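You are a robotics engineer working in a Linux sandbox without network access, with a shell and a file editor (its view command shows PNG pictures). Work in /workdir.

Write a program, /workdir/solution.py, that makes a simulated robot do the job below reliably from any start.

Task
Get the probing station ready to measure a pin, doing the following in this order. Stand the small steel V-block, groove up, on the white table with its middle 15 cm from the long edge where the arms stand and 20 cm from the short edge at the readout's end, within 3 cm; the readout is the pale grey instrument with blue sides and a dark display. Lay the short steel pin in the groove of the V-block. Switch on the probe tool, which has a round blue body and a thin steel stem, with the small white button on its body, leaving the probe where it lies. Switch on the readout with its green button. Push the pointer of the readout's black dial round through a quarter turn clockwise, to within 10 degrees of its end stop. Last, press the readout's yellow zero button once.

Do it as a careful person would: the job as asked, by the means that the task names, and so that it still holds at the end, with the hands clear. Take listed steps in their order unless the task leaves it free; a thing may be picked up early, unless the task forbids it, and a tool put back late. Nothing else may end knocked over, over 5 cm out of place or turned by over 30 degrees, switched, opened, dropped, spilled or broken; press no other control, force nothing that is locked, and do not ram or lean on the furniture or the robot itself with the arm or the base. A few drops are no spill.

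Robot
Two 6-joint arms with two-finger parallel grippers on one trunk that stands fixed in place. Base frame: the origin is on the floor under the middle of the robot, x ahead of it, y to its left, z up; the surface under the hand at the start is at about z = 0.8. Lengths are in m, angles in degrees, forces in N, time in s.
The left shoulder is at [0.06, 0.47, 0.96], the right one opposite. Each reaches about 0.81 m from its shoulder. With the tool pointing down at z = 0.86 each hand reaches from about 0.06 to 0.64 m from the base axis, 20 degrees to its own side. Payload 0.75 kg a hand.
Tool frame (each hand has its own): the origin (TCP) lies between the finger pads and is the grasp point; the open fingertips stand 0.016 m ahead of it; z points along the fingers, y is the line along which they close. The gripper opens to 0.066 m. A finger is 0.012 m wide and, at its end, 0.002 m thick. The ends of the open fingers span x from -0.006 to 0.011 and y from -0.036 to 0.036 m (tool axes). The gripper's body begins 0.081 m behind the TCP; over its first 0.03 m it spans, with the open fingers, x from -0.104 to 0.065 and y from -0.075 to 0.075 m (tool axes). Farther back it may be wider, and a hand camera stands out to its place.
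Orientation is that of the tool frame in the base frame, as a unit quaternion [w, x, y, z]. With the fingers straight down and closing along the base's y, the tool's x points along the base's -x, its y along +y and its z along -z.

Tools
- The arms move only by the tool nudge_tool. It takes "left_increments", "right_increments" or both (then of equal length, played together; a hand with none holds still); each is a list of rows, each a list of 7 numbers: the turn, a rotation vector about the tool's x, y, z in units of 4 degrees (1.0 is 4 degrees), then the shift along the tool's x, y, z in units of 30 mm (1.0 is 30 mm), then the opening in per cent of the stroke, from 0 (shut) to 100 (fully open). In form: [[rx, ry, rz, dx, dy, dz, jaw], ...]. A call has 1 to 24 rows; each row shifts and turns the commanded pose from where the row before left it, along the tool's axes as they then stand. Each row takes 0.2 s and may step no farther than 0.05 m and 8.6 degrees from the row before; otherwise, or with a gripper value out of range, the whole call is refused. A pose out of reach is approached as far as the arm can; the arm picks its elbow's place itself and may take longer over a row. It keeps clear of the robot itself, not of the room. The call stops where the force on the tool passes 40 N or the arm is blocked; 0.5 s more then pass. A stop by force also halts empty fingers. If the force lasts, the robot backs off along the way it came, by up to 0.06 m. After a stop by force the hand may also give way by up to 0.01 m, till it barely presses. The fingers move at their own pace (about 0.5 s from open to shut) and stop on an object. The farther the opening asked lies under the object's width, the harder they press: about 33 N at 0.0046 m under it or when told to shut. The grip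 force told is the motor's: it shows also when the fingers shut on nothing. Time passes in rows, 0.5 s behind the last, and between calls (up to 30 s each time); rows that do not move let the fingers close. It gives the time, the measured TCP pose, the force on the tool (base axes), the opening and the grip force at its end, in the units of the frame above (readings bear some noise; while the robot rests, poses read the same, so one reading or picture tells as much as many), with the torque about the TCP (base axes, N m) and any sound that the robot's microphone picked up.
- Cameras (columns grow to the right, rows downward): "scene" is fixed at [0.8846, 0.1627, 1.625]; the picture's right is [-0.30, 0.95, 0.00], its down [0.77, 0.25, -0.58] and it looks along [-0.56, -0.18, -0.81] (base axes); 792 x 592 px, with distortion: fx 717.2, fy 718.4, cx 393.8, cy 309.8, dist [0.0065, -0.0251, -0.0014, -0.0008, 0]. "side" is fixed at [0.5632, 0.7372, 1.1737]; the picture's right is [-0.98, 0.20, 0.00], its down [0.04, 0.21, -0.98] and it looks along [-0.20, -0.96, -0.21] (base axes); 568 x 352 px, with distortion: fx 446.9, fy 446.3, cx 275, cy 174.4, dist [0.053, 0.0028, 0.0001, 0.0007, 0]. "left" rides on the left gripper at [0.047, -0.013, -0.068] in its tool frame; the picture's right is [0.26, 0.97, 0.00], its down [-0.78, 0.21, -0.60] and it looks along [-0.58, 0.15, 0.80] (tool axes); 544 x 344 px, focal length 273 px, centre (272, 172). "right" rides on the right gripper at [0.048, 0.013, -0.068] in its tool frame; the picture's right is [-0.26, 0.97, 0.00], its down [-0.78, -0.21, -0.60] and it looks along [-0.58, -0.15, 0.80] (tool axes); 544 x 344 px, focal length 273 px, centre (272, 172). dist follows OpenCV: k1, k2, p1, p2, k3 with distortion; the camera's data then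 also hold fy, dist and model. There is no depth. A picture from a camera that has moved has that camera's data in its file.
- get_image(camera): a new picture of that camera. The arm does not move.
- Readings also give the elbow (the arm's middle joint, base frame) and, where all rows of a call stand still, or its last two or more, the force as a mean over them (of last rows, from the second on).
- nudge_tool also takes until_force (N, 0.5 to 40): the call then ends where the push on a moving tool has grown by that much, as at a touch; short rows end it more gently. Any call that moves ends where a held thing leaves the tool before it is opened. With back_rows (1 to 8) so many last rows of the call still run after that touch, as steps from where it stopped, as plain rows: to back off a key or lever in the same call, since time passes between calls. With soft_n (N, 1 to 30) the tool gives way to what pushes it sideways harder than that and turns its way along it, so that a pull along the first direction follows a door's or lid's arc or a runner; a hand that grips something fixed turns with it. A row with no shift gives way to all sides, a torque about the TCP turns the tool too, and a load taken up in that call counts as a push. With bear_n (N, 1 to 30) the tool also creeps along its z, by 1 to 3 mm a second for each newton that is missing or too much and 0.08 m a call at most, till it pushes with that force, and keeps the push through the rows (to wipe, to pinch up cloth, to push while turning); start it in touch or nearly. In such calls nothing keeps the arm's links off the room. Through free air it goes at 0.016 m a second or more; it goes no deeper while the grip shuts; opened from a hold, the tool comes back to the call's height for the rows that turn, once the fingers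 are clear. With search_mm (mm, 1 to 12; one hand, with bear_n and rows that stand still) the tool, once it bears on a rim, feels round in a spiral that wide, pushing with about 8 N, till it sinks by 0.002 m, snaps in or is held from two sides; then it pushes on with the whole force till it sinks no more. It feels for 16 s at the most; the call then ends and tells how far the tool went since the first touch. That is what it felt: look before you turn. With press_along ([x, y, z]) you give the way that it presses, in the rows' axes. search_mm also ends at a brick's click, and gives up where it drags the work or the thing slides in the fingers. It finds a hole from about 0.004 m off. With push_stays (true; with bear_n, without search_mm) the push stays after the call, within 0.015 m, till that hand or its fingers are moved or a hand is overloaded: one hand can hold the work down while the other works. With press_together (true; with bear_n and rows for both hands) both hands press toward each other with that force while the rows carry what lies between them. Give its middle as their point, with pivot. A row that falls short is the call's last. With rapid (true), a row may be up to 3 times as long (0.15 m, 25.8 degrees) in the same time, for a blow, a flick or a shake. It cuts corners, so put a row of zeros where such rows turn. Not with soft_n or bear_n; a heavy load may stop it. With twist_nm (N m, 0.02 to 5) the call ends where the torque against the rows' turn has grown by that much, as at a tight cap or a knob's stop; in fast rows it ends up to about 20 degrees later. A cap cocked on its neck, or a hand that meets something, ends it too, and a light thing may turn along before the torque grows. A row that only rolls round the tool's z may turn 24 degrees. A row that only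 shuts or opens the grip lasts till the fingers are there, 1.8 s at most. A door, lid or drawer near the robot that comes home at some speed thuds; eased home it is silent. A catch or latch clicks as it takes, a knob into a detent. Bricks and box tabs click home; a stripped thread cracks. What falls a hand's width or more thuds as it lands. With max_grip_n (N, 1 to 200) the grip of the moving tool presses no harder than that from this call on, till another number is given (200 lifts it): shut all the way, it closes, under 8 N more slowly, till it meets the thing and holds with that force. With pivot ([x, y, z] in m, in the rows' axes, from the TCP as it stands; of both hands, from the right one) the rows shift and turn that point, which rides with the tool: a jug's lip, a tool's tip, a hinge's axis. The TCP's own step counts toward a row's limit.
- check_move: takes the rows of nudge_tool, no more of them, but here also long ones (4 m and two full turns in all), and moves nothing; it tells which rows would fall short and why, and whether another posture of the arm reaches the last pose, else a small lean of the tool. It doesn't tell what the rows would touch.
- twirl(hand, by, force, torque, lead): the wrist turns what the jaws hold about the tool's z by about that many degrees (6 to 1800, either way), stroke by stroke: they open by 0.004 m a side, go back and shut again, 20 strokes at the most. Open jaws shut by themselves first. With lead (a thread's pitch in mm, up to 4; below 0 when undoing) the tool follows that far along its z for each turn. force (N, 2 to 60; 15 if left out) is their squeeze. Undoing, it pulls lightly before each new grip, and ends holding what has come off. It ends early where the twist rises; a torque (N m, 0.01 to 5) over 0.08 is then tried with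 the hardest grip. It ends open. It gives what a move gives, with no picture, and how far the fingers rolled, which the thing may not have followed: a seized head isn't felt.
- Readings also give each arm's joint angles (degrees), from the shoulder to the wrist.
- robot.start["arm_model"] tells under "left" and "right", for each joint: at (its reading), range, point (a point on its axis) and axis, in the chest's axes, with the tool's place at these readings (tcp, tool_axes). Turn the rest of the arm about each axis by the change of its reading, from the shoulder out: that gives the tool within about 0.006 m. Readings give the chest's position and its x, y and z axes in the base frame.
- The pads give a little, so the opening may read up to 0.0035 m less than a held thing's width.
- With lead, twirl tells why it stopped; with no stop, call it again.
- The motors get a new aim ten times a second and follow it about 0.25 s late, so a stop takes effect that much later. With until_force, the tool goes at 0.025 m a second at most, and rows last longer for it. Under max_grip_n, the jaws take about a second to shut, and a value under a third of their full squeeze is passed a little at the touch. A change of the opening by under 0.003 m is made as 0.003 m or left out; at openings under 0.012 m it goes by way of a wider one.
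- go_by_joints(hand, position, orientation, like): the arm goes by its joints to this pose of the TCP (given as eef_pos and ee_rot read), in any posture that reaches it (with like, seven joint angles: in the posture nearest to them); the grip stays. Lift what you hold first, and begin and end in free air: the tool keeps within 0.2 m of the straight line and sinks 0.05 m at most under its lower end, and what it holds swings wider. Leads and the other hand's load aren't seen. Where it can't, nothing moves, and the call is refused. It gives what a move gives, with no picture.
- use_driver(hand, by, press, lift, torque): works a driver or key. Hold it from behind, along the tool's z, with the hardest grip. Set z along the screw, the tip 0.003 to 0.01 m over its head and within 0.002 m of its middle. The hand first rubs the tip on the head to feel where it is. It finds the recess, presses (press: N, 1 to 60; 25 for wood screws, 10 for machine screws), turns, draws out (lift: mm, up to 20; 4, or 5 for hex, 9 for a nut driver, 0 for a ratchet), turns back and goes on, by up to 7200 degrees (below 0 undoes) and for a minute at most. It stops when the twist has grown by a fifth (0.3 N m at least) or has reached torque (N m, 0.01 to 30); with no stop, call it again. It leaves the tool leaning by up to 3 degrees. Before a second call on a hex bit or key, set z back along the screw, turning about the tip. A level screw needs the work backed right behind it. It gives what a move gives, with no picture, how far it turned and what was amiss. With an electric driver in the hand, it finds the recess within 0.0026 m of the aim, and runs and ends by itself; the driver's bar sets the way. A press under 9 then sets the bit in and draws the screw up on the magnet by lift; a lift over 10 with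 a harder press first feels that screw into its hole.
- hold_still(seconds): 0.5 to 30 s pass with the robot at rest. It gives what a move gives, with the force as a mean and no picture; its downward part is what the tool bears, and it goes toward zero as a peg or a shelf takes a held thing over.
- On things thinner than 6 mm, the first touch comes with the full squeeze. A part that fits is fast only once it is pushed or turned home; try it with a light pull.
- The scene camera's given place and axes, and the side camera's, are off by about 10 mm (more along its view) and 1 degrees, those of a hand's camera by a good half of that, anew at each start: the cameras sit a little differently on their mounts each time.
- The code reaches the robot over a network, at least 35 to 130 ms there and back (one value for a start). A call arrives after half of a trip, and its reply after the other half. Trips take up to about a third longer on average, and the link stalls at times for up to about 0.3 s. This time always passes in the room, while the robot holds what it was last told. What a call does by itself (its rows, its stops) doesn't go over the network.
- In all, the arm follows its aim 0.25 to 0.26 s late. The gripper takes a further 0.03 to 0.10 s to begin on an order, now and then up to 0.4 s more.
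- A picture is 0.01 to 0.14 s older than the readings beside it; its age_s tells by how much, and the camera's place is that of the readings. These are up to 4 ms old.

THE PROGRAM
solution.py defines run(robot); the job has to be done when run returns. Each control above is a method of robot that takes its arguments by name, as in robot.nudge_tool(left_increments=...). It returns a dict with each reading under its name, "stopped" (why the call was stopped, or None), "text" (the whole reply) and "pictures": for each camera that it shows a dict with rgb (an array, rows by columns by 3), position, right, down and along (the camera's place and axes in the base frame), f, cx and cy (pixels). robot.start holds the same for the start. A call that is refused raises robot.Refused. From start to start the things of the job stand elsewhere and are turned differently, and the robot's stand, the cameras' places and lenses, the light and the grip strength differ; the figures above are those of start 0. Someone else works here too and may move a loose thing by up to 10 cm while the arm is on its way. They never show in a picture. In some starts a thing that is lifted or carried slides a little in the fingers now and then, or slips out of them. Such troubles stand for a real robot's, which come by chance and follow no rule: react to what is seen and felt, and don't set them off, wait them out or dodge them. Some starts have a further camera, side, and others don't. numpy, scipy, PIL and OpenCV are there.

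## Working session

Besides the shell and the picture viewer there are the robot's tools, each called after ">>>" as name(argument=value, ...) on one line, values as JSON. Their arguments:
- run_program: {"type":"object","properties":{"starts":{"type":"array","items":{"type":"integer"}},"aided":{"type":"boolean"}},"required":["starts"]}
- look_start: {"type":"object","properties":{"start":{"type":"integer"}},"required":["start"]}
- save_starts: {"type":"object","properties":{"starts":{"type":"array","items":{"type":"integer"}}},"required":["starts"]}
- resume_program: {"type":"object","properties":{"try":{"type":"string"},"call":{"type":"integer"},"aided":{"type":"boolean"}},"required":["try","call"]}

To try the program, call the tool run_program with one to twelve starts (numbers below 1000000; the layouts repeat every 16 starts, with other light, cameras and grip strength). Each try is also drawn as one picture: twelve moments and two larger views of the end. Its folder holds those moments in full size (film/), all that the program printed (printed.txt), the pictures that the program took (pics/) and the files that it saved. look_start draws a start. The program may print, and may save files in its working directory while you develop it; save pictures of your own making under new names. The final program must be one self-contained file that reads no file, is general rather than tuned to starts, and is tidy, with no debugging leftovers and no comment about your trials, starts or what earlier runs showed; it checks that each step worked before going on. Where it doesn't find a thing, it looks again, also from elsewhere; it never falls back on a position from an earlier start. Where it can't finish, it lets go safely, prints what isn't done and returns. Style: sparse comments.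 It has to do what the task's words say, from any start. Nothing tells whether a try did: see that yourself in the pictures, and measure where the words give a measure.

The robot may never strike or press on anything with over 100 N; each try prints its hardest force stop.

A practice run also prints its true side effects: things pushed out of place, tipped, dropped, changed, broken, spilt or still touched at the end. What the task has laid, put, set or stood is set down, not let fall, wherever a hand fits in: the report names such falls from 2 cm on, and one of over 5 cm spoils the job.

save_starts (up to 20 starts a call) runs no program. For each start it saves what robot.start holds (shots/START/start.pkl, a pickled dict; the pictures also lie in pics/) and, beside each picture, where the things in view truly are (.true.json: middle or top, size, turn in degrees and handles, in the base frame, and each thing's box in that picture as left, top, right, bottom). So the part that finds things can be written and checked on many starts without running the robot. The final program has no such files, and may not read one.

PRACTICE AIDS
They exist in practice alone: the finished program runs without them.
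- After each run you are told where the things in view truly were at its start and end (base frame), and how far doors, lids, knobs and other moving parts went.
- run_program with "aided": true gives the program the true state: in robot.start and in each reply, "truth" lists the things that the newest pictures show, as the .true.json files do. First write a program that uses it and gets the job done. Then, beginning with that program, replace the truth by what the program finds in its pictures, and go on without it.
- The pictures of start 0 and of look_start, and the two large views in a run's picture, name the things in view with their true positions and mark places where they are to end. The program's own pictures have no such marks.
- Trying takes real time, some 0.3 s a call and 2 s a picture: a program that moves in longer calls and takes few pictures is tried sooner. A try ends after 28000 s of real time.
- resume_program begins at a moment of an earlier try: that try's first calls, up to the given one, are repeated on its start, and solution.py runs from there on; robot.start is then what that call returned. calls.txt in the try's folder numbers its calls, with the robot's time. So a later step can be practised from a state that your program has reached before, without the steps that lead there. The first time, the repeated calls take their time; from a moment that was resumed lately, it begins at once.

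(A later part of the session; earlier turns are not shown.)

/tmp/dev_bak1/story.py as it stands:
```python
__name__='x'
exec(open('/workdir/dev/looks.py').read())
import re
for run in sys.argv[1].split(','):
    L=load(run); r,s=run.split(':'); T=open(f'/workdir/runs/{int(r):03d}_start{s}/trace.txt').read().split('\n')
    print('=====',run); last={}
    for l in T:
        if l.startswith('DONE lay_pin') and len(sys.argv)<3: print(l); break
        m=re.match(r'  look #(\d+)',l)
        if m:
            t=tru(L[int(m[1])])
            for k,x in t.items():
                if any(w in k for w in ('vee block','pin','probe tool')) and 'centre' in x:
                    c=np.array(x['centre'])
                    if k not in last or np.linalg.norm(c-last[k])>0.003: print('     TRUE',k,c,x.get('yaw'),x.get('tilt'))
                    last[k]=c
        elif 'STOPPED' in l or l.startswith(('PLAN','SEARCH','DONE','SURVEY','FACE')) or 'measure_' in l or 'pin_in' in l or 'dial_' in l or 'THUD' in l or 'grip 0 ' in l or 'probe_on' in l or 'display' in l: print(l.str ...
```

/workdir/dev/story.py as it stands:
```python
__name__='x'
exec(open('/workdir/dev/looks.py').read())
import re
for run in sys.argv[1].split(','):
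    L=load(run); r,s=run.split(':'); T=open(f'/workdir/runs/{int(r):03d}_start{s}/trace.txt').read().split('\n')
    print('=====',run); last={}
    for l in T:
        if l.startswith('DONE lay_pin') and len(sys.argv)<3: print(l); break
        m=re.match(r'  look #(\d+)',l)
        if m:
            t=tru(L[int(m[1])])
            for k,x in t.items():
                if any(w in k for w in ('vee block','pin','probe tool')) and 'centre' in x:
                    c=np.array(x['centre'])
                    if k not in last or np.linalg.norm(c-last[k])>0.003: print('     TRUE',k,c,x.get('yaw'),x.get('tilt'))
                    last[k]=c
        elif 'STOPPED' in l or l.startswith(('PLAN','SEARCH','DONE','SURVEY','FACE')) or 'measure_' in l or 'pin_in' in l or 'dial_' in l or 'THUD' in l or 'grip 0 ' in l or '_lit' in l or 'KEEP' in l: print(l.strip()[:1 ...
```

>>> run_program(starts=[3,13,15,16,17,18,19,20,21,23], aided=true)

```text
start 3: the program ran to its end; ended at 252 s after 164 calls; force stops 0; side effects: none; picture: runs/018_start3/film.png
truly, at the start (base frame, m): vee block middle [0.385, -0.041, 0.816], turned -91.0 degrees; table readout end top [0.38, -0.08, 0.8], turned -90.0 degrees; steel dowel pin middle [0.32, -0.05, 0.804], turned -90.0 degrees; probe power button middle [0.527, 0.19, 0.865], slid to -0.0 (shut 0.0, open 0.002); readout power button middle [0.647, 0.191, 0.918], slid to -0.0 (shut 0.0, open 0.002); readout mode dial middle [0.652, 0.078, 0.924], turned to 0.0 degrees (shut 0.0, open 90.0); readout zero button middle [0.647, 0.143, 0.918], slid to -0.0 (shut 0.0, open 0.002); probe roller middle [0.365, 0.19, 0.832], turned to -0.0 degrees (shut 0.0, open 360.0); eraser middle [0.3, -0.17, 0.806], turned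 -90.0 degrees; probe tool middle [0.452, 0.19, 0.832], turned -90.0 degrees; masking tape middle [0.35, -0.35, 0.812], turned -90.0 degrees
truly, at the end (base frame, m): vee block middle [0.372, 0.074, 0.816], turned 39.0 degrees; table readout end top [0.38, -0.08, 0.8], turned -90.0 degrees; steel dowel pin middle [0.377, 0.067, 0.823], turned -141.0 degrees; probe power button middle [0.527, 0.19, 0.865], slid to -0.0 (shut 0.0, open 0.002); readout power button middle [0.647, 0.191, 0.918], slid to -0.0 (shut 0.0, open 0.002); readout mode dial middle [0.652, 0.078, 0.924], turned to 90.0 degrees (shut 0.0, open 90.0); readout zero button middle [0.647, 0.143, 0.918], slid to -0.0 (shut 0.0, open 0.002); marker pen middle [0.35, -0.5, 0.809], turned -90.0 degrees; masking tape middle [0.35, -0.35, 0.812], turned -90.0 degrees; probe roller middle [0.365, 0.19, 0.832], turned to -0.0 degrees (shut 0.0, open 360.0); reference ball middle [0.53, -0.3, 0.844], turned -90.0 degrees
truly, parts that move: probe power button slides from 0 (shut) to 2 (open) mm: -0 at the start, -0 to 1.3 on the way, -0 at the end; readout power button slides from 0 (shut) to 2 (open) mm: -0 at the start, -0 to 1.1 on the way, -0 at the end; readout mode dial turns from 0 (shut) to 90 (open) degrees: 0 at the start, 0 to 90 on the way, 90 at the end; readout zero button slides from 0 (shut) to 2 (open) mm: -0 at the start, -0 to 1.4 on the way, -0 at the end; probe roller turns from 0 (shut) to 360 (open) degrees: -0 at the start, -0 to -0 on the way, -0 at the end; bench supply switch turns from 0 (shut) to 90 (open) degrees: 90 at the start, 90 to 90 on the way, 90 at the end
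stops 0 looks 21 plans 5 ['DONE keep_block t=252.2']

start 13: the program ran to its end; ended at 196 s after 125 calls; force stops 0; side effects: none; picture: runs/018_start13/film.png
truly, at the start (base frame, m): vee block middle [0.437, -0.112, 0.816], turned -113.0 degrees; table readout end top [0.38, -0.03, 0.8], turned -90.0 degrees; steel dowel pin middle [0.32, 0.0, 0.804], turned -90.0 degrees; probe power button middle [0.526, 0.24, 0.865], slid to -0.0 (shut 0.0, open 0.002); readout power button middle [0.647, 0.241, 0.918], slid to -0.0 (shut 0.0, open 0.002); readout mode dial middle [0.652, 0.128, 0.924], turned to 0.0 degrees (shut 0.0, open 90.0); readout zero button middle [0.647, 0.193, 0.918], slid to -0.0 (shut 0.0, open 0.002); probe roller middle [0.365, 0.24, 0.832], turned to -0.0 degrees (shut 0.0, open 360.0); marker pen middle [0.35, -0.45, 0.809], turned -90.0 degrees; masking tape middle [0.35, -0.3, 0.812], turned -90.0 degrees; probe tool middle [0.452, 0.24, 0.832], turned -90.0 degrees
truly, at the end (base frame, m): vee block middle [0.383, 0.125, 0.816], turned -119.0 degrees; table readout end top [0.38, -0.03, 0.8], turned -90.0 degrees; steel dowel pin middle [0.387, 0.123, 0.823], turned 77.0 degrees; probe power button middle [0.526, 0.239, 0.865], slid to -0.0 (shut 0.0, open 0.002); readout power button middle [0.647, 0.241, 0.918], slid to -0.0 (shut 0.0, open 0.002); readout mode dial middle [0.652, 0.128, 0.924], turned to 90.0 degrees (shut 0.0, open 90.0); readout zero button middle [0.647, 0.193, 0.918], slid to -0.0 (shut 0.0, open 0.002); marker pen middle [0.35, -0.45, 0.809], turned -90.0 degrees; masking tape middle [0.35, -0.3, 0.812], turned -90.0 degrees; probe roller middle [0.365, 0.24, 0.832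], turned to 0.0 degrees (shut 0.0, open 360.0)
truly, parts that move: probe power button slides from 0 (shut) to 2 (open) mm: -0 at the start, -0 to 2 on the way, -0 at the end; readout power button slides from 0 (shut) to 2 (open) mm: -0 at the start, -0 to 1.7 on the way, -0 at the end; readout mode dial turns from 0 (shut) to 90 (open) degrees: 0 at the start, 0 to 90 on the way, 90 at the end; readout zero button slides from 0 (shut) to 2 (open) mm: -0 at the start, -0 to 2 on the way, -0 at the end; probe roller turns from 0 (shut) to 360 (open) degrees: -0 at the start, -0 to -0 on the way, 0 at the end
stops 0 looks 18 plans 4 ['DONE keep_block t=195.5']

start 15: the program ran to its end; ended at 187 s after 124 calls; force stops 0; side effects: none; picture: runs/018_start15/film.png
truly, at the start (base frame, m): vee block middle [0.408, -0.026, 0.816], turned -132.0 degrees; table readout end top [0.38, -0.08, 0.8], turned -90.0 degrees; steel dowel pin middle [0.32, -0.05, 0.804], turned -90.0 degrees; probe power button middle [0.526, 0.19, 0.865], slid to -0.0 (shut 0.0, open 0.002); readout power button middle [0.647, 0.191, 0.918], slid to -0.0 (shut 0.0, open 0.002); readout mode dial middle [0.652, 0.078, 0.924], turned to 0.0 degrees (shut 0.0, open 90.0); readout zero button middle [0.647, 0.143, 0.918], slid to -0.0 (shut 0.0, open 0.002); probe roller middle [0.365, 0.19, 0.832], turned to -0.0 degrees (shut 0.0, open 360.0); eraser middle [0.3, -0.17, 0.806], turned -90.0 degrees; probe tool middle [0.452, 0.19, 0.832], turned -90.0 degrees; masking tape middle [0.35, -0.35, 0.812], turned -90.0 degrees
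truly, at the end (base frame, m): vee block middle [0.385, 0.083, 0.816], turned -141.0 degrees; table readout end top [0.38, -0.08, 0.8], turned -90.0 degrees; steel dowel pin middle [0.387, 0.08, 0.824], turned 39.0 degrees; probe power button middle [0.526, 0.19, 0.865], slid to -0.0 (shut 0.0, open 0.002); readout power button middle [0.647, 0.191, 0.918], slid to -0.0 (shut 0.0, open 0.002); readout mode dial middle [0.652, 0.078, 0.924], turned to 90.0 degrees (shut 0.0, open 90.0); readout zero button middle [0.647, 0.143, 0.918], slid to -0.0 (shut 0.0, open 0.002); marker pen middle [0.35, -0.5, 0.809], turned -90.0 degrees; masking tape middle [0.35, -0.35, 0.812], turned -90.0 degrees; probe roller middle [0.365, 0.19, 0.832], turned to 0.0 degrees (shut 0.0, open 360.0); reference ball middle [0.53, -0.3, 0.844], turned -90.0 degrees
truly, parts that move: probe power button slides from 0 (shut) to 2 (open) mm: -0 at the start, -0 to 1.8 on the way, -0 at the end; readout power button slides from 0 (shut) to 2 (open) mm: -0 at the start, -0 to 1.9 on the way, -0 at the end; readout mode dial turns from 0 (shut) to 90 (open) degrees: 0 at the start, 0 to 90 on the way, 90 at the end; readout zero button slides from 0 (shut) to 2 (open) mm: -0 at the start, -0 to 0.9 on the way, -0 at the end; probe roller turns from 0 (shut) to 360 (open) degrees: -0 at the start, -0 to -0 on the way, 0 at the end; bench supply switch turns from 0 (shut) to 90 (open) degrees: 90 at the start, 90 to 90 on the way, 90 at the end
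stops 0 looks 18 plans 4 ['DONE keep_block t=186.5']

start 16: the program ran to its end; ended at 214 s after 135 calls; force stops 0; side effects: none; picture: runs/018_start16/film.png
truly, at the start (base frame, m): vee block middle [0.428, -0.11, 0.816], turned 175.0 degrees; table readout end top [0.38, -0.08, 0.8], turned -90.0 degrees; steel dowel pin middle [0.32, -0.05, 0.804], turned -90.0 degrees; probe power button middle [0.526, 0.19, 0.865], slid to -0.0 (shut 0.0, open 0.002); readout power button middle [0.647, 0.191, 0.918], slid to -0.0 (shut 0.0, open 0.002); readout mode dial middle [0.652, 0.078, 0.924], turned to 0.0 degrees (shut 0.0, open 90.0); readout zero button middle [0.647, 0.143, 0.918], slid to -0.0 (shut 0.0, open 0.002); marker pen middle [0.35, -0.5, 0.809], turned -90.0 degrees; probe roller middle [0.365, 0.19, 0.832], turned to -0.0 degrees (shut 0.0, open 360.0); masking tape middle [0.35, -0.35, 0.812], turned -90.0 degrees; probe tool middle [0.452, 0.19, 0.832], turned -90.0 degrees; reference ball middle [0.53, -0.3, 0.844], turned -90.0 degrees
truly, at the end (base frame, m): vee block middle [0.386, 0.081, 0.816], turned 157.0 degrees; table readout end top [0.38, -0.08, 0.8], turned -90.0 degrees; steel dowel pin middle [0.385, 0.08, 0.823], turned 157.0 degrees; probe power button middle [0.526, 0.188, 0.865], slid to -0.0 (shut 0.0, open 0.002); readout power button middle [0.647, 0.191, 0.918], slid to -0.0 (shut 0.0, open 0.002); readout mode dial middle [0.652, 0.078, 0.924], turned to 90.0 degrees (shut 0.0, open 90.0); readout zero button middle [0.647, 0.143, 0.918], slid to -0.0 (shut 0.0, open 0.002); marker pen middle [0.35, -0.5, 0.809], turned -90.0 degrees; masking tape middle [0.35, -0.35, 0.812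], turned -90.0 degrees; probe roller middle [0.365, 0.189, 0.832], turned to 0.0 degrees (shut 0.0, open 360.0); reference ball middle [0.53, -0.3, 0.844], turned -90.0 degrees; eraser middle [0.3, -0.17, 0.806], turned -90.0 degrees
truly, parts that move: probe power button slides from 0 (shut) to 2 (open) mm: -0 at the start, -0 to 2 on the way, -0 at the end; readout power button slides from 0 (shut) to 2 (open) mm: -0 at the start, -0 to 1.2 on the way, -0 at the end; readout mode dial turns from 0 (shut) to 90 (open) degrees: 0 at the start, 0 to 90 on the way, 90 at the end; readout zero button slides from 0 (shut) to 2 (open) mm: -0 at the start, -0 to 1.5 on the way, -0 at the end; probe roller turns from 0 (shut) to 360 (open) degrees: -0 at the start, -0 to -0 on the way, 0 at the end
stops 0 looks 18 plans 4 ['DONE keep_block t=213.7']

start 17: the program ran to its end; ended at 187 s after 124 calls; force stops 0; side effects: none; picture: runs/018_start17/film.png
truly, at the start (base frame, m): vee block middle [0.422, -0.137, 0.816], turned 45.0 degrees; table readout end top [0.38, -0.13, 0.8], turned -90.0 degrees; steel dowel pin middle [0.32, -0.1, 0.804], turned -90.0 degrees; probe power button middle [0.526, 0.14, 0.865], slid to -0.0 (shut 0.0, open 0.002); readout power button middle [0.647, 0.141, 0.918], slid to -0.0 (shut 0.0, open 0.002); readout mode dial middle [0.652, 0.028, 0.924], turned to 0.0 degrees (shut 0.0, open 90.0); readout zero button middle [0.647, 0.093, 0.918], slid to -0.0 (shut 0.0, open 0.002); probe roller middle [0.365, 0.14, 0.832], turned to -0.0 degrees (shut 0.0, open 360.0); eraser middle [0.3, -0.22, 0.806], turned -90.0 degrees; probe tool middle [0.452, 0.14, 0.832], turned -90.0 degrees
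truly, at the end (base frame, m): vee block middle [0.382, 0.04, 0.816], turned 151.0 degrees; table readout end top [0.38, -0.13, 0.8], turned -90.0 degrees; steel dowel pin middle [0.382, 0.04, 0.823], turned -29.0 degrees; probe power button middle [0.526, 0.134, 0.865], slid to -0.0 (shut 0.0, open 0.002); readout power button middle [0.647, 0.141, 0.918], slid to -0.0 (shut 0.0, open 0.002); readout mode dial middle [0.652, 0.028, 0.924], turned to 90.0 degrees (shut 0.0, open 90.0); readout zero button middle [0.647, 0.093, 0.918], slid to -0.0 (shut 0.0, open 0.002); masking tape middle [0.35, -0.4, 0.812], turned -90.0 degrees; marker pen middle [0.35, -0.55, 0.809], turned -90.0 degrees; eraser middle [0.3, -0.22, 0.806], turned -90.0 degrees; reference ball middle [0.53, -0.35, 0.844], turned -90.0 degrees
truly, parts that move: probe power button slides from 0 (shut) to 2 (open) mm: -0 at the start, -0 to 1.9 on the way, -0 at the end; readout power button slides from 0 (shut) to 2 (open) mm: -0 at the start, -0 to 2 on the way, -0 at the end; readout mode dial turns from 0 (shut) to 90 (open) degrees: 0 at the start, 0 to 90 on the way, 90 at the end; readout zero button slides from 0 (shut) to 2 (open) mm: -0 at the start, -0 to 1.5 on the way, -0 at the end; probe roller turns from 0 (shut) to 360 (open) degrees: -0 at the start, -0 to -0 on the way, 0 at the end
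stops 0 looks 18 plans 4 ['DONE keep_block t=187.4']

start 18: the program ran to its end; ended at 196 s after 124 calls; force stops 0; side effects: none; picture: runs/018_start18/film.png
truly, at the start (base frame, m): vee block middle [0.494, 0.024, 0.816], turned -4.0 degrees; table readout end top [0.38, -0.08, 0.8], turned -90.0 degrees; steel dowel pin middle [0.32, -0.05, 0.804], turned -90.0 degrees; probe power button middle [0.526, 0.19, 0.865], slid to -0.0 (shut 0.0, open 0.002); readout power button middle [0.647, 0.191, 0.918], slid to -0.0 (shut 0.0, open 0.002); readout mode dial middle [0.652, 0.078, 0.924], turned to 0.0 degrees (shut 0.0, open 90.0); readout zero button middle [0.647, 0.143, 0.918], slid to -0.0 (shut 0.0, open 0.002); probe roller middle [0.365, 0.19, 0.832], turned to -0.0 degrees (shut 0.0, open 360.0); eraser middle [0.3, -0.17, 0.806], turned -90.0 degrees; probe tool middle [0.452, 0.19, 0.832], turned -90.0 degrees; masking tape middle [0.35, -0.35, 0.812], turned -90.0 degrees
truly, at the end (base frame, m): vee block middle [0.384, 0.085, 0.816], turned -7.0 degrees; table readout end top [0.38, -0.08, 0.8], turned -90.0 degrees; steel dowel pin middle [0.384, 0.086, 0.823], turned 173.0 degrees; probe power button middle [0.526, 0.189, 0.865], slid to -0.0 (shut 0.0, open 0.002); readout power button middle [0.647, 0.191, 0.918], slid to -0.0 (shut 0.0, open 0.002); readout mode dial middle [0.652, 0.078, 0.924], turned to 90.0 degrees (shut 0.0, open 90.0); readout zero button middle [0.647, 0.143, 0.918], slid to -0.0 (shut 0.0, open 0.002); marker pen middle [0.35, -0.5, 0.809], turned -90.0 degrees; masking tape middle [0.35, -0.35, 0.812], turned -90.0 degrees; probe roller middle [0.365, 0.19, 0.832], turned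 to 0.0 degrees (shut 0.0, open 360.0); reference ball middle [0.53, -0.3, 0.844], turned -90.0 degrees
truly, parts that move: probe power button slides from 0 (shut) to 2 (open) mm: -0 at the start, -0 to 1.6 on the way, -0 at the end; readout power button slides from 0 (shut) to 2 (open) mm: -0 at the start, -0 to 2 on the way, -0 at the end; readout mode dial turns from 0 (shut) to 90 (open) degrees: 0 at the start, 0 to 90 on the way, 90 at the end; readout zero button slides from 0 (shut) to 2 (open) mm: -0 at the start, -0 to 1.6 on the way, -0 at the end; probe roller turns from 0 (shut) to 360 (open) degrees: -0 at the start, -0 to -0 on the way, 0 at the end; bench supply switch turns from 0 (shut) to 90 (open) degrees: 90 at the start, 90 to 90 on the way, 90 at the end
stops 0 looks 18 plans 4 ['DONE keep_block t=195.7']

start 19: the program ran to its end; ended at 280 s after 179 calls; force stops 0; side effects: none; picture: runs/018_start19/film.png
truly, at the start (base frame, m): vee block middle [0.385, -0.041, 0.816], turned -91.0 degrees; table readout end top [0.38, -0.08, 0.8], turned -90.0 degrees; steel dowel pin middle [0.32, -0.05, 0.804], turned -90.0 degrees; probe power button middle [0.527, 0.19, 0.865], slid to -0.0 (shut 0.0, open 0.002); readout power button middle [0.647, 0.191, 0.918], slid to -0.0 (shut 0.0, open 0.002); readout mode dial middle [0.652, 0.078, 0.924], turned to 0.0 degrees (shut 0.0, open 90.0); readout zero button middle [0.647, 0.143, 0.918], slid to -0.0 (shut 0.0, open 0.002); probe roller middle [0.365, 0.19, 0.832], turned to -0.0 degrees (shut 0.0, open 360.0); eraser middle [0.3, -0.17, 0.806], turned -90.0 degrees; probe tool middle [0.452, 0.19, 0.832], turned -90.0 degrees
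truly, at the end (base frame, m): vee block middle [0.371, 0.074, 0.816], turned 38.0 degrees; table readout end top [0.38, -0.08, 0.8], turned -90.0 degrees; steel dowel pin middle [0.373, 0.07, 0.823], turned -79.0 degrees; probe power button middle [0.527, 0.189, 0.865], slid to -0.0 (shut 0.0, open 0.002); readout power button middle [0.647, 0.191, 0.918], slid to -0.0 (shut 0.0, open 0.002); readout mode dial middle [0.652, 0.078, 0.924], turned to 90.0 degrees (shut 0.0, open 90.0); readout zero button middle [0.647, 0.143, 0.918], slid to -0.0 (shut 0.0, open 0.002); marker pen middle [0.35, -0.5, 0.809], turned -90.0 degrees; masking tape middle [0.35, -0.35, 0.812], turned -90.0 degrees; probe roller middle [0.365, 0.19, 0.832], turned to -0.0 degrees (shut 0.0, open 360.0); reference ball middle [0.53, -0.3, 0.844], turned -90.0 degrees
truly, parts that move: probe power button slides from 0 (shut) to 2 (open) mm: -0 at the start, -0 to 1.3 on the way, -0 at the end; readout power button slides from 0 (shut) to 2 (open) mm: -0 at the start, -0 to 2 on the way, -0 at the end; readout mode dial turns from 0 (shut) to 90 (open) degrees: 0 at the start, 0 to 90 on the way, 90 at the end; readout zero button slides from 0 (shut) to 2 (open) mm: -0 at the start, -0 to 2 on the way, -0 at the end; probe roller turns from 0 (shut) to 360 (open) degrees: -0 at the start, -0 to -0 on the way, -0 at the end; bench supply switch turns from 0 (shut) to 90 (open) degrees: 90 at the start, 90 to 90 on the way, 90 at the end
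stops 0 looks 27 plans 9 ['DONE keep_block t=273.3']

start 20: the program ran to its end; ended at 199 s after 124 calls; force stops 0; side effects: none; picture: runs/018_start20/film.png
truly, at the start (base frame, m): vee block middle [0.411, -0.122, 0.816], turned 148.0 degrees; table readout end top [0.38, -0.08, 0.8], turned -90.0 degrees; steel dowel pin middle [0.32, -0.05, 0.804], turned -90.0 degrees; probe power button middle [0.526, 0.19, 0.865], slid to -0.0 (shut 0.0, open 0.002); readout power button middle [0.647, 0.191, 0.918], slid to -0.0 (shut 0.0, open 0.002); readout mode dial middle [0.652, 0.078, 0.924], turned to 0.0 degrees (shut 0.0, open 90.0); readout zero button middle [0.647, 0.143, 0.918], slid to -0.0 (shut 0.0, open 0.002); probe roller middle [0.365, 0.19, 0.832], turned to -0.0 degrees (shut 0.0, open 360.0); marker pen middle [0.35, -0.5, 0.809], turned -90.0 degrees; masking tape middle [0.35, -0.35, 0.812], turned -90.0 degrees; probe tool middle [0.452, 0.19, 0.832], turned -90.0 degrees; reference ball middle [0.53, -0.3, 0.844], turned -90.0 degrees
truly, at the end (base frame, m): vee block middle [0.372, 0.074, 0.816], turned 160.0 degrees; table readout end top [0.38, -0.08, 0.8], turned -90.0 degrees; steel dowel pin middle [0.371, 0.073, 0.824], turned -20.0 degrees; probe power button middle [0.526, 0.19, 0.865], slid to -0.0 (shut 0.0, open 0.002); readout power button middle [0.647, 0.191, 0.918], slid to -0.0 (shut 0.0, open 0.002); readout mode dial middle [0.652, 0.078, 0.924], turned to 90.0 degrees (shut 0.0, open 90.0); readout zero button middle [0.647, 0.143, 0.918], slid to -0.0 (shut 0.0, open 0.002); marker pen middle [0.35, -0.5, 0.809], turned -90.0 degrees; masking tape middle [0.35, -0.35, 0.812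], turned -90.0 degrees; probe roller middle [0.365, 0.19, 0.832], turned to -0.0 degrees (shut 0.0, open 360.0); reference ball middle [0.53, -0.3, 0.844], turned -90.0 degrees
truly, parts that move: probe power button slides from 0 (shut) to 2 (open) mm: -0 at the start, -0 to 1.1 on the way, -0 at the end; readout power button slides from 0 (shut) to 2 (open) mm: -0 at the start, -0 to 1 on the way, -0 at the end; readout mode dial turns from 0 (shut) to 90 (open) degrees: 0 at the start, 0 to 90 on the way, 90 at the end; readout zero button slides from 0 (shut) to 2 (open) mm: -0 at the start, -0 to 1.7 on the way, -0 at the end; probe roller turns from 0 (shut) to 360 (open) degrees: -0 at the start, -0 to -0 on the way, -0 at the end
stops 0 looks 18 plans 4 ['DONE keep_block t=198.9']

start 21: the program ran to its end; ended at 277 s after 136 calls; force stops 0; side effects: none; picture: runs/018_start21/film.png
truly, at the start (base frame, m): vee block middle [0.58, 0.054, 0.816], turned -97.0 degrees; table readout end top [0.608, -0.071, 0.8], turned -45.0 degrees; steel dowel pin middle [0.544, -0.092, 0.804], turned -45.0 degrees; probe power button middle [0.521, 0.224, 0.865], slid to -0.0 (shut 0.0, open 0.002); readout power button middle [0.605, 0.31, 0.918], slid to -0.0 (shut 0.0, open 0.002); readout mode dial middle [0.689, 0.233, 0.924], turned to 0.0 degrees (shut 0.0, open 90.0); readout zero button middle [0.639, 0.276, 0.918], slid to -0.0 (shut 0.0, open 0.002); probe roller middle [0.407, 0.11, 0.832], turned to -0.0 degrees (shut 0.0, open 360.0); probe tool middle [0.468, 0.171, 0.832], turned -45.0 degrees
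truly, at the end (base frame, m): vee block middle [0.621, 0.007, 0.816], turned -98.0 degrees; table readout end top [0.608, -0.071, 0.8], turned -45.0 degrees; steel dowel pin middle [0.544, -0.092, 0.804], turned -45.0 degrees; probe power button middle [0.521, 0.224, 0.865], slid to -0.0 (shut 0.0, open 0.002); readout power button middle [0.605, 0.31, 0.918], slid to -0.0 (shut 0.0, open 0.002); readout mode dial middle [0.689, 0.233, 0.924], turned to 0.0 degrees (shut 0.0, open 90.0); readout zero button middle [0.639, 0.276, 0.918], slid to -0.0 (shut 0.0, open 0.002)
truly, parts that move: probe power button slides from 0 (shut) to 2 (open) mm: -0 at the start, -0 to -0 on the way, -0 at the end; readout power button slides from 0 (shut) to 2 (open) mm: -0 at the start, -0 to -0 on the way, -0 at the end; readout mode dial turns from 0 (shut) to 90 (open) degrees: 0 at the start, 0 to 0 on the way, 0 at the end; readout zero button slides from 0 (shut) to 2 (open) mm: -0 at the start, -0 to -0 on the way, -0 at the end; probe roller turns from 0 (shut) to 360 (open) degrees: -0 at the start, -0 to -0 on the way, -0 at the end
Stopped: the V-block did not get to its place. Not done: stand the V-block there, lay the pin in the groove, check the V-block's place, switch on the probe, switch on the readout, turn the dial, press the zero button, check the V-block's place at the end.
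stops 0 looks 42 plans 14 []

start 23: the program ran to its end; ended at 272 s after 189 calls; force stops 1, the hardest at 40 N; side effects: none; picture: runs/018_start23/film.png
truly, at the start (base frame, m): vee block middle [0.647, -0.059, 0.816], turned -36.0 degrees; table readout end top [0.608, -0.071, 0.8], turned -45.0 degrees; steel dowel pin middle [0.544, -0.092, 0.804], turned -45.0 degrees; probe power button middle [0.521, 0.224, 0.865], slid to -0.0 (shut 0.0, open 0.002); readout power button middle [0.605, 0.31, 0.918], slid to -0.0 (shut 0.0, open 0.002); readout mode dial middle [0.689, 0.233, 0.924], turned to 0.0 degrees (shut 0.0, open 90.0); readout zero button middle [0.639, 0.276, 0.918], slid to -0.0 (shut 0.0, open 0.002); probe roller middle [0.407, 0.11, 0.832], turned to -0.0 degrees (shut 0.0, open 360.0); probe tool middle [0.468, 0.171, 0.832], turned -45.0 degrees
truly, at the end (base frame, m): vee block middle [0.498, 0.044, 0.816], turned -39.0 degrees; table readout end top [0.608, -0.071, 0.8], turned -45.0 degrees; steel dowel pin middle [0.496, 0.041, 0.824], turned -39.0 degrees; probe power button middle [0.522, 0.223, 0.865], slid to -0.0 (shut 0.0, open 0.002); readout power button middle [0.617, 0.304, 0.918], slid to -0.0 (shut 0.0, open 0.002); readout mode dial middle [0.71, 0.239, 0.924], turned to 90.0 degrees (shut 0.0, open 90.0); readout zero button middle [0.655, 0.275, 0.918], slid to -0.0 (shut 0.0, open 0.002)
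truly, parts that move: probe power button slides from 0 (shut) to 2 (open) mm: -0 at the start, -0 to 2 on the way, -0 at the end; readout power button slides from 0 (shut) to 2 (open) mm: -0 at the start, -0 to 1.5 on the way, -0 at the end; readout mode dial turns from 0 (shut) to 90 (open) degrees: 0 at the start, 0 to 90 on the way, 90 at the end; readout zero button slides from 0 (shut) to 2 (open) mm: -0 at the start, -0 to 2 on the way, -0 at the end; probe roller turns from 0 (shut) to 360 (open) degrees: -0 at the start, -0 to -0 on the way, 0 at the end; bench supply switch turns from 0 (shut) to 90 (open) degrees: 90 at the start, 90 to 90 on the way, 90 at the end
stops 1 looks 21 plans 4 ['DONE keep_block t=272.3']
```

```bash
cd /workdir; export OMP_NUM_THREADS=1; python3 dev/res.py 18; python3 dev/story.py 18:21 | head -120
```

```text
3 goal err [-9.  8.] block err 10 pin off 9 | grips 0.0401 0.0399 0.0065 | held 0.80 | groove 0.20 | lcd 0.141 | panel 0.69 | dial -2 89 | clicks 3 | stops  | searches 1 thud 0
13 goal err [-3. -1.] block err 6 pin off 4 | grips 0.0499 0.0065 | held 0.73 | groove 0.32 | lcd 0.113 | panel 0.64 | dial -1 90 | clicks 3 | stops  | searches 0 thud 0
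15 goal err [3. 6.] block err 6 pin off 4 | grips 0.0396 0.0066 | held 0.79 | groove 0.26 | lcd 0.116 | panel 0.54 | dial 0 90 | clicks 3 | stops  | searches 0 thud 0
16 goal err [-0.  2.] block err 6 pin off 1 | grips 0.0398 0.0065 | held 0.67 | groove 0.21 | lcd 0.051 | panel 0.72 | dial 0 87 | clicks 3 | stops  | searches 0 thud 0
17 goal err [1. 6.] block err 10 pin off 0 | grips 0.0398 0.0063 | held 0.72 | groove 0.18 | lcd 0.078 | panel 0.68 | dial 0 90 | clicks 3 | stops  | searches 0 thud 0
18 goal err [1. 1.] block err 6 pin off 1 | grips 0.0502 0.0065 | held 0.71 | groove 0.25 | lcd 0.068 | panel 0.74 | dial -2 87 | clicks 3 | stops  | searches 0 thud 0
19 goal err [-9.  5.] block err 11 pin off 4 | grips 0.04 0.04 0.0067 | held 0.74 | groove 0.29 0.34 0.27 | lcd 0.137 | panel 0.70 | dial -2 88 | clicks 3 | stops  | searches 1 thud 0
20 goal err [-7. -9.] block err 10 pin off 1 | grips 0.0399 0.0066 | held 0.62 | groove 0.21 | lcd 0.114 | panel 0.63 | dial 2 88 | clicks 3 | stops  | searches 0 thud 0
21 goal err [ 1. 11.] block err 131 pin off 125 | grips  | held  | groove  | lcd  | panel - | dial  | clicks 0 | stops  | searches 1 thud 0
23 goal err [ 5. -2.] block err 4 pin off 4 | grips 0.0396 0.0066 | held 0.80 | groove 0.25 | lcd 0.175 | panel 0.74 | dial 2 1 1 46 91 | clicks 3 | stops force | searches 0 thud 0
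===== 18:21
SEARCH readout [0.678  0.234  0.7592 0.     0.     0.    ]
SEARCH table's edge (array([0.2209, 0.069 , 0.8   ]), np.float64(0.7853981633974483), True)
     TRUE vee block [0.58  0.054 0.816] -97.0 0
     TRUE steel dowel pin [ 0.544 -0.092  0.804] -45.0 90
     TRUE probe tool [0.468 0.171 0.832] -45.0 90
SEARCH V-block [0.5876 0.0684 3.0107 0.     0.     0.    ]
SURVEY goal [0.4955 0.0529 0.8   ] shift [0.0272 0.0192 0.    ] block [587.6  68.4 172.5   0.    0.    0. ] pin [549.2 -82.8  45.    0.    0.    0. ] probe [0.531 0.244 0
PLAN left tilt 44 turn 180 heading 20 to [0.496 0.053] cost 9.1
measure_block #1 [587.2  64.5 174.7  -3.    0.8   1. ] share 0.83
     TRUE vee block [0.621 0.007 0.816] -98.0 0
measure_block #2 None share 0.00
measure_block #2 [622.5  22.2   2.6  -1.9   0.4   0.2] share 0.37
SEARCH V-block [0.6308 0.0204 3.0107 0.     0.     0.    ]
PLAN left tilt 56 turn 180 heading 20 to [0.496 0.053] cost 25.9
measure_block #3 [629.9  18.  174.5  -2.    0.6   0.2] share 0.92
measure_block #4 [629.   15.9  -5.5  -3.5   0.6   0.3] share 0.89
measure_block #5 [628.5  16.4 174.5  -3.1   0.3   0.2] share 0.86
PLAN left tilt 56 turn 180 heading 20 to [0.496 0.053] cost 27.4
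measure_block #6 [629.   18.  174.2  -2.1   0.3   0.2] share 0.82
measure_block #7 [628.8  15.9 174.4  -3.5   0.8   0.4] share 0.90
measure_block #8 [628.5  16.5 174.4  -3.3   0.4   0.3] share 0.85
PLAN left tilt 56 turn 180 heading 20 to [0.496 0.053] cost 27.4
measure_block #9 [629.3  18.  174.3  -2.3   0.5   0.2] share 0.83
measure_block #10 [628.7  15.9 174.4  -3.6   0.7   0.3] share 0.92
measure_block #11 [628.7  16.5 174.5  -3.2   0.5   0.3] share 0.88
PLAN left tilt 56 turn 180 heading 20 to [0.496 0.053] cost 27.5
measure_block #12 [628.9  18.  174.4  -1.9   0.4   0.3] share 0.85
measure_block #13 [628.8  16.  174.4  -3.5   0.9   0.3] share 0.91
measure_block #14 [628.5  16.4 174.5  -3.2   0.5   0.3] share 0.89
PLAN left tilt 56 turn 180 heading 20 to [0.496 0.053] cost 27.5
measure_block #15 [628.8  18.  174.1  -1.7  -0.1   0.3] share 0.79
measure_block #16 [629.1  15.9 174.4  -3.6   0.8   0.3] share 0.88
measure_block #17 [628.3  16.5 174.4  -3.1   0.5   0.2] share 0.85
PLAN left tilt 56 turn 180 heading 20 to [0.496 0.053] cost 27.3
measure_block #18 [629.3  17.6 174.4  -2.1   0.5   0.2] share 0.87
measure_block #19 [629.1  16.  174.3  -3.4   0.7   0.3] share 0.89
measure_block #20 [628.8  16.5 174.4  -3.3   0.4   0.2] share 0.86
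PLAN left tilt 56 turn 180 heading 20 to [0.496 0.053] cost 27.4
measure_block #21 [628.8  18.  174.2  -1.8   0.2   0.1] share 0.80
measure_block #22 [629.   15.9 174.4  -3.5   0.8   0.3] share 0.91
measure_block #23 [628.8  16.3 174.5  -3.3   0.6   0.3] share 0.84
PLAN left tilt 56 turn 180 heading 20 to [0.496 0.053] cost 27.5
measure_block #24 [629.1  17.9 174.2  -1.9   0.2   0.3] share 0.76
measure_block #25 [628.7  15.9 174.4  -3.6   0.8   0.3] share 0.90
measure_block #26 [628.4  16.4 174.4  -3.4   0.4   0.2] share 0.84
PLAN left tilt 56 turn 180 heading 20 to [0.496 0.053] cost 27.4
measure_block #27 [629.2  18.  174.2  -2.2   0.3   0.2] share 0.78
measure_block #28 [629.1  15.8 174.4  -3.6   0.8   0.3] share 0.90
measure_block #29 [629.1  16.2 174.4  -3.2   0.7   0.3] share 0.82
PLAN left tilt 56 turn 180 heading 20 to [0.496 0.053] cost 27.6
measure_block #30 [628.9  18.1 174.2  -2.1   0.1   0.2] share 0.78
measure_block #31 [629.   15.9 174.4  -3.8   0.7   0.3] share 0.87
measure_block #32 [628.6  16.3 174.5  -3.2   0.6   0.2] share 0.86
PLAN left tilt 56 turn 180 heading 20 to [0.496 0.053] cost 27.5
measure_block #33 [629.1  18.  174.2  -1.9   0.2   0.2] share 0.81
measure_block #34 [628.8  15.8 174.4  -3.5   0.8   0.3] share 0.88
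measure_block #35 [628.6  16.4 174.5  -3.4   0.5   0.2] share 0.87
PLAN left tilt 56 turn 180 heading 20 to [0.496 0.053] cost 27.5
measure_block #36 [629.3  17.7 174.4  -2.1   0.5   0.2] share 0.86
measure_block #37 [628.7  16.1 174.5  -3.6   0.7   0.3] share 0.91
measure_block #38 [628.6  16.4 174.4  -3.4   0.5   0.2] share 0.85
PLAN left tilt 56 turn 180 heading 20 to [0.496 0.053] cost 27.4
measure_block #39 [629.1  17.8 174.3  -2.    0.3   0.2] share 0.88
measure_block #40 [628.7  15.7 174.4  -3.7   0.8   0.3] share 0.90
measure_block #41 [628.7  16.2 174.5  -3.3   0.5   0.3] share 0.86
```

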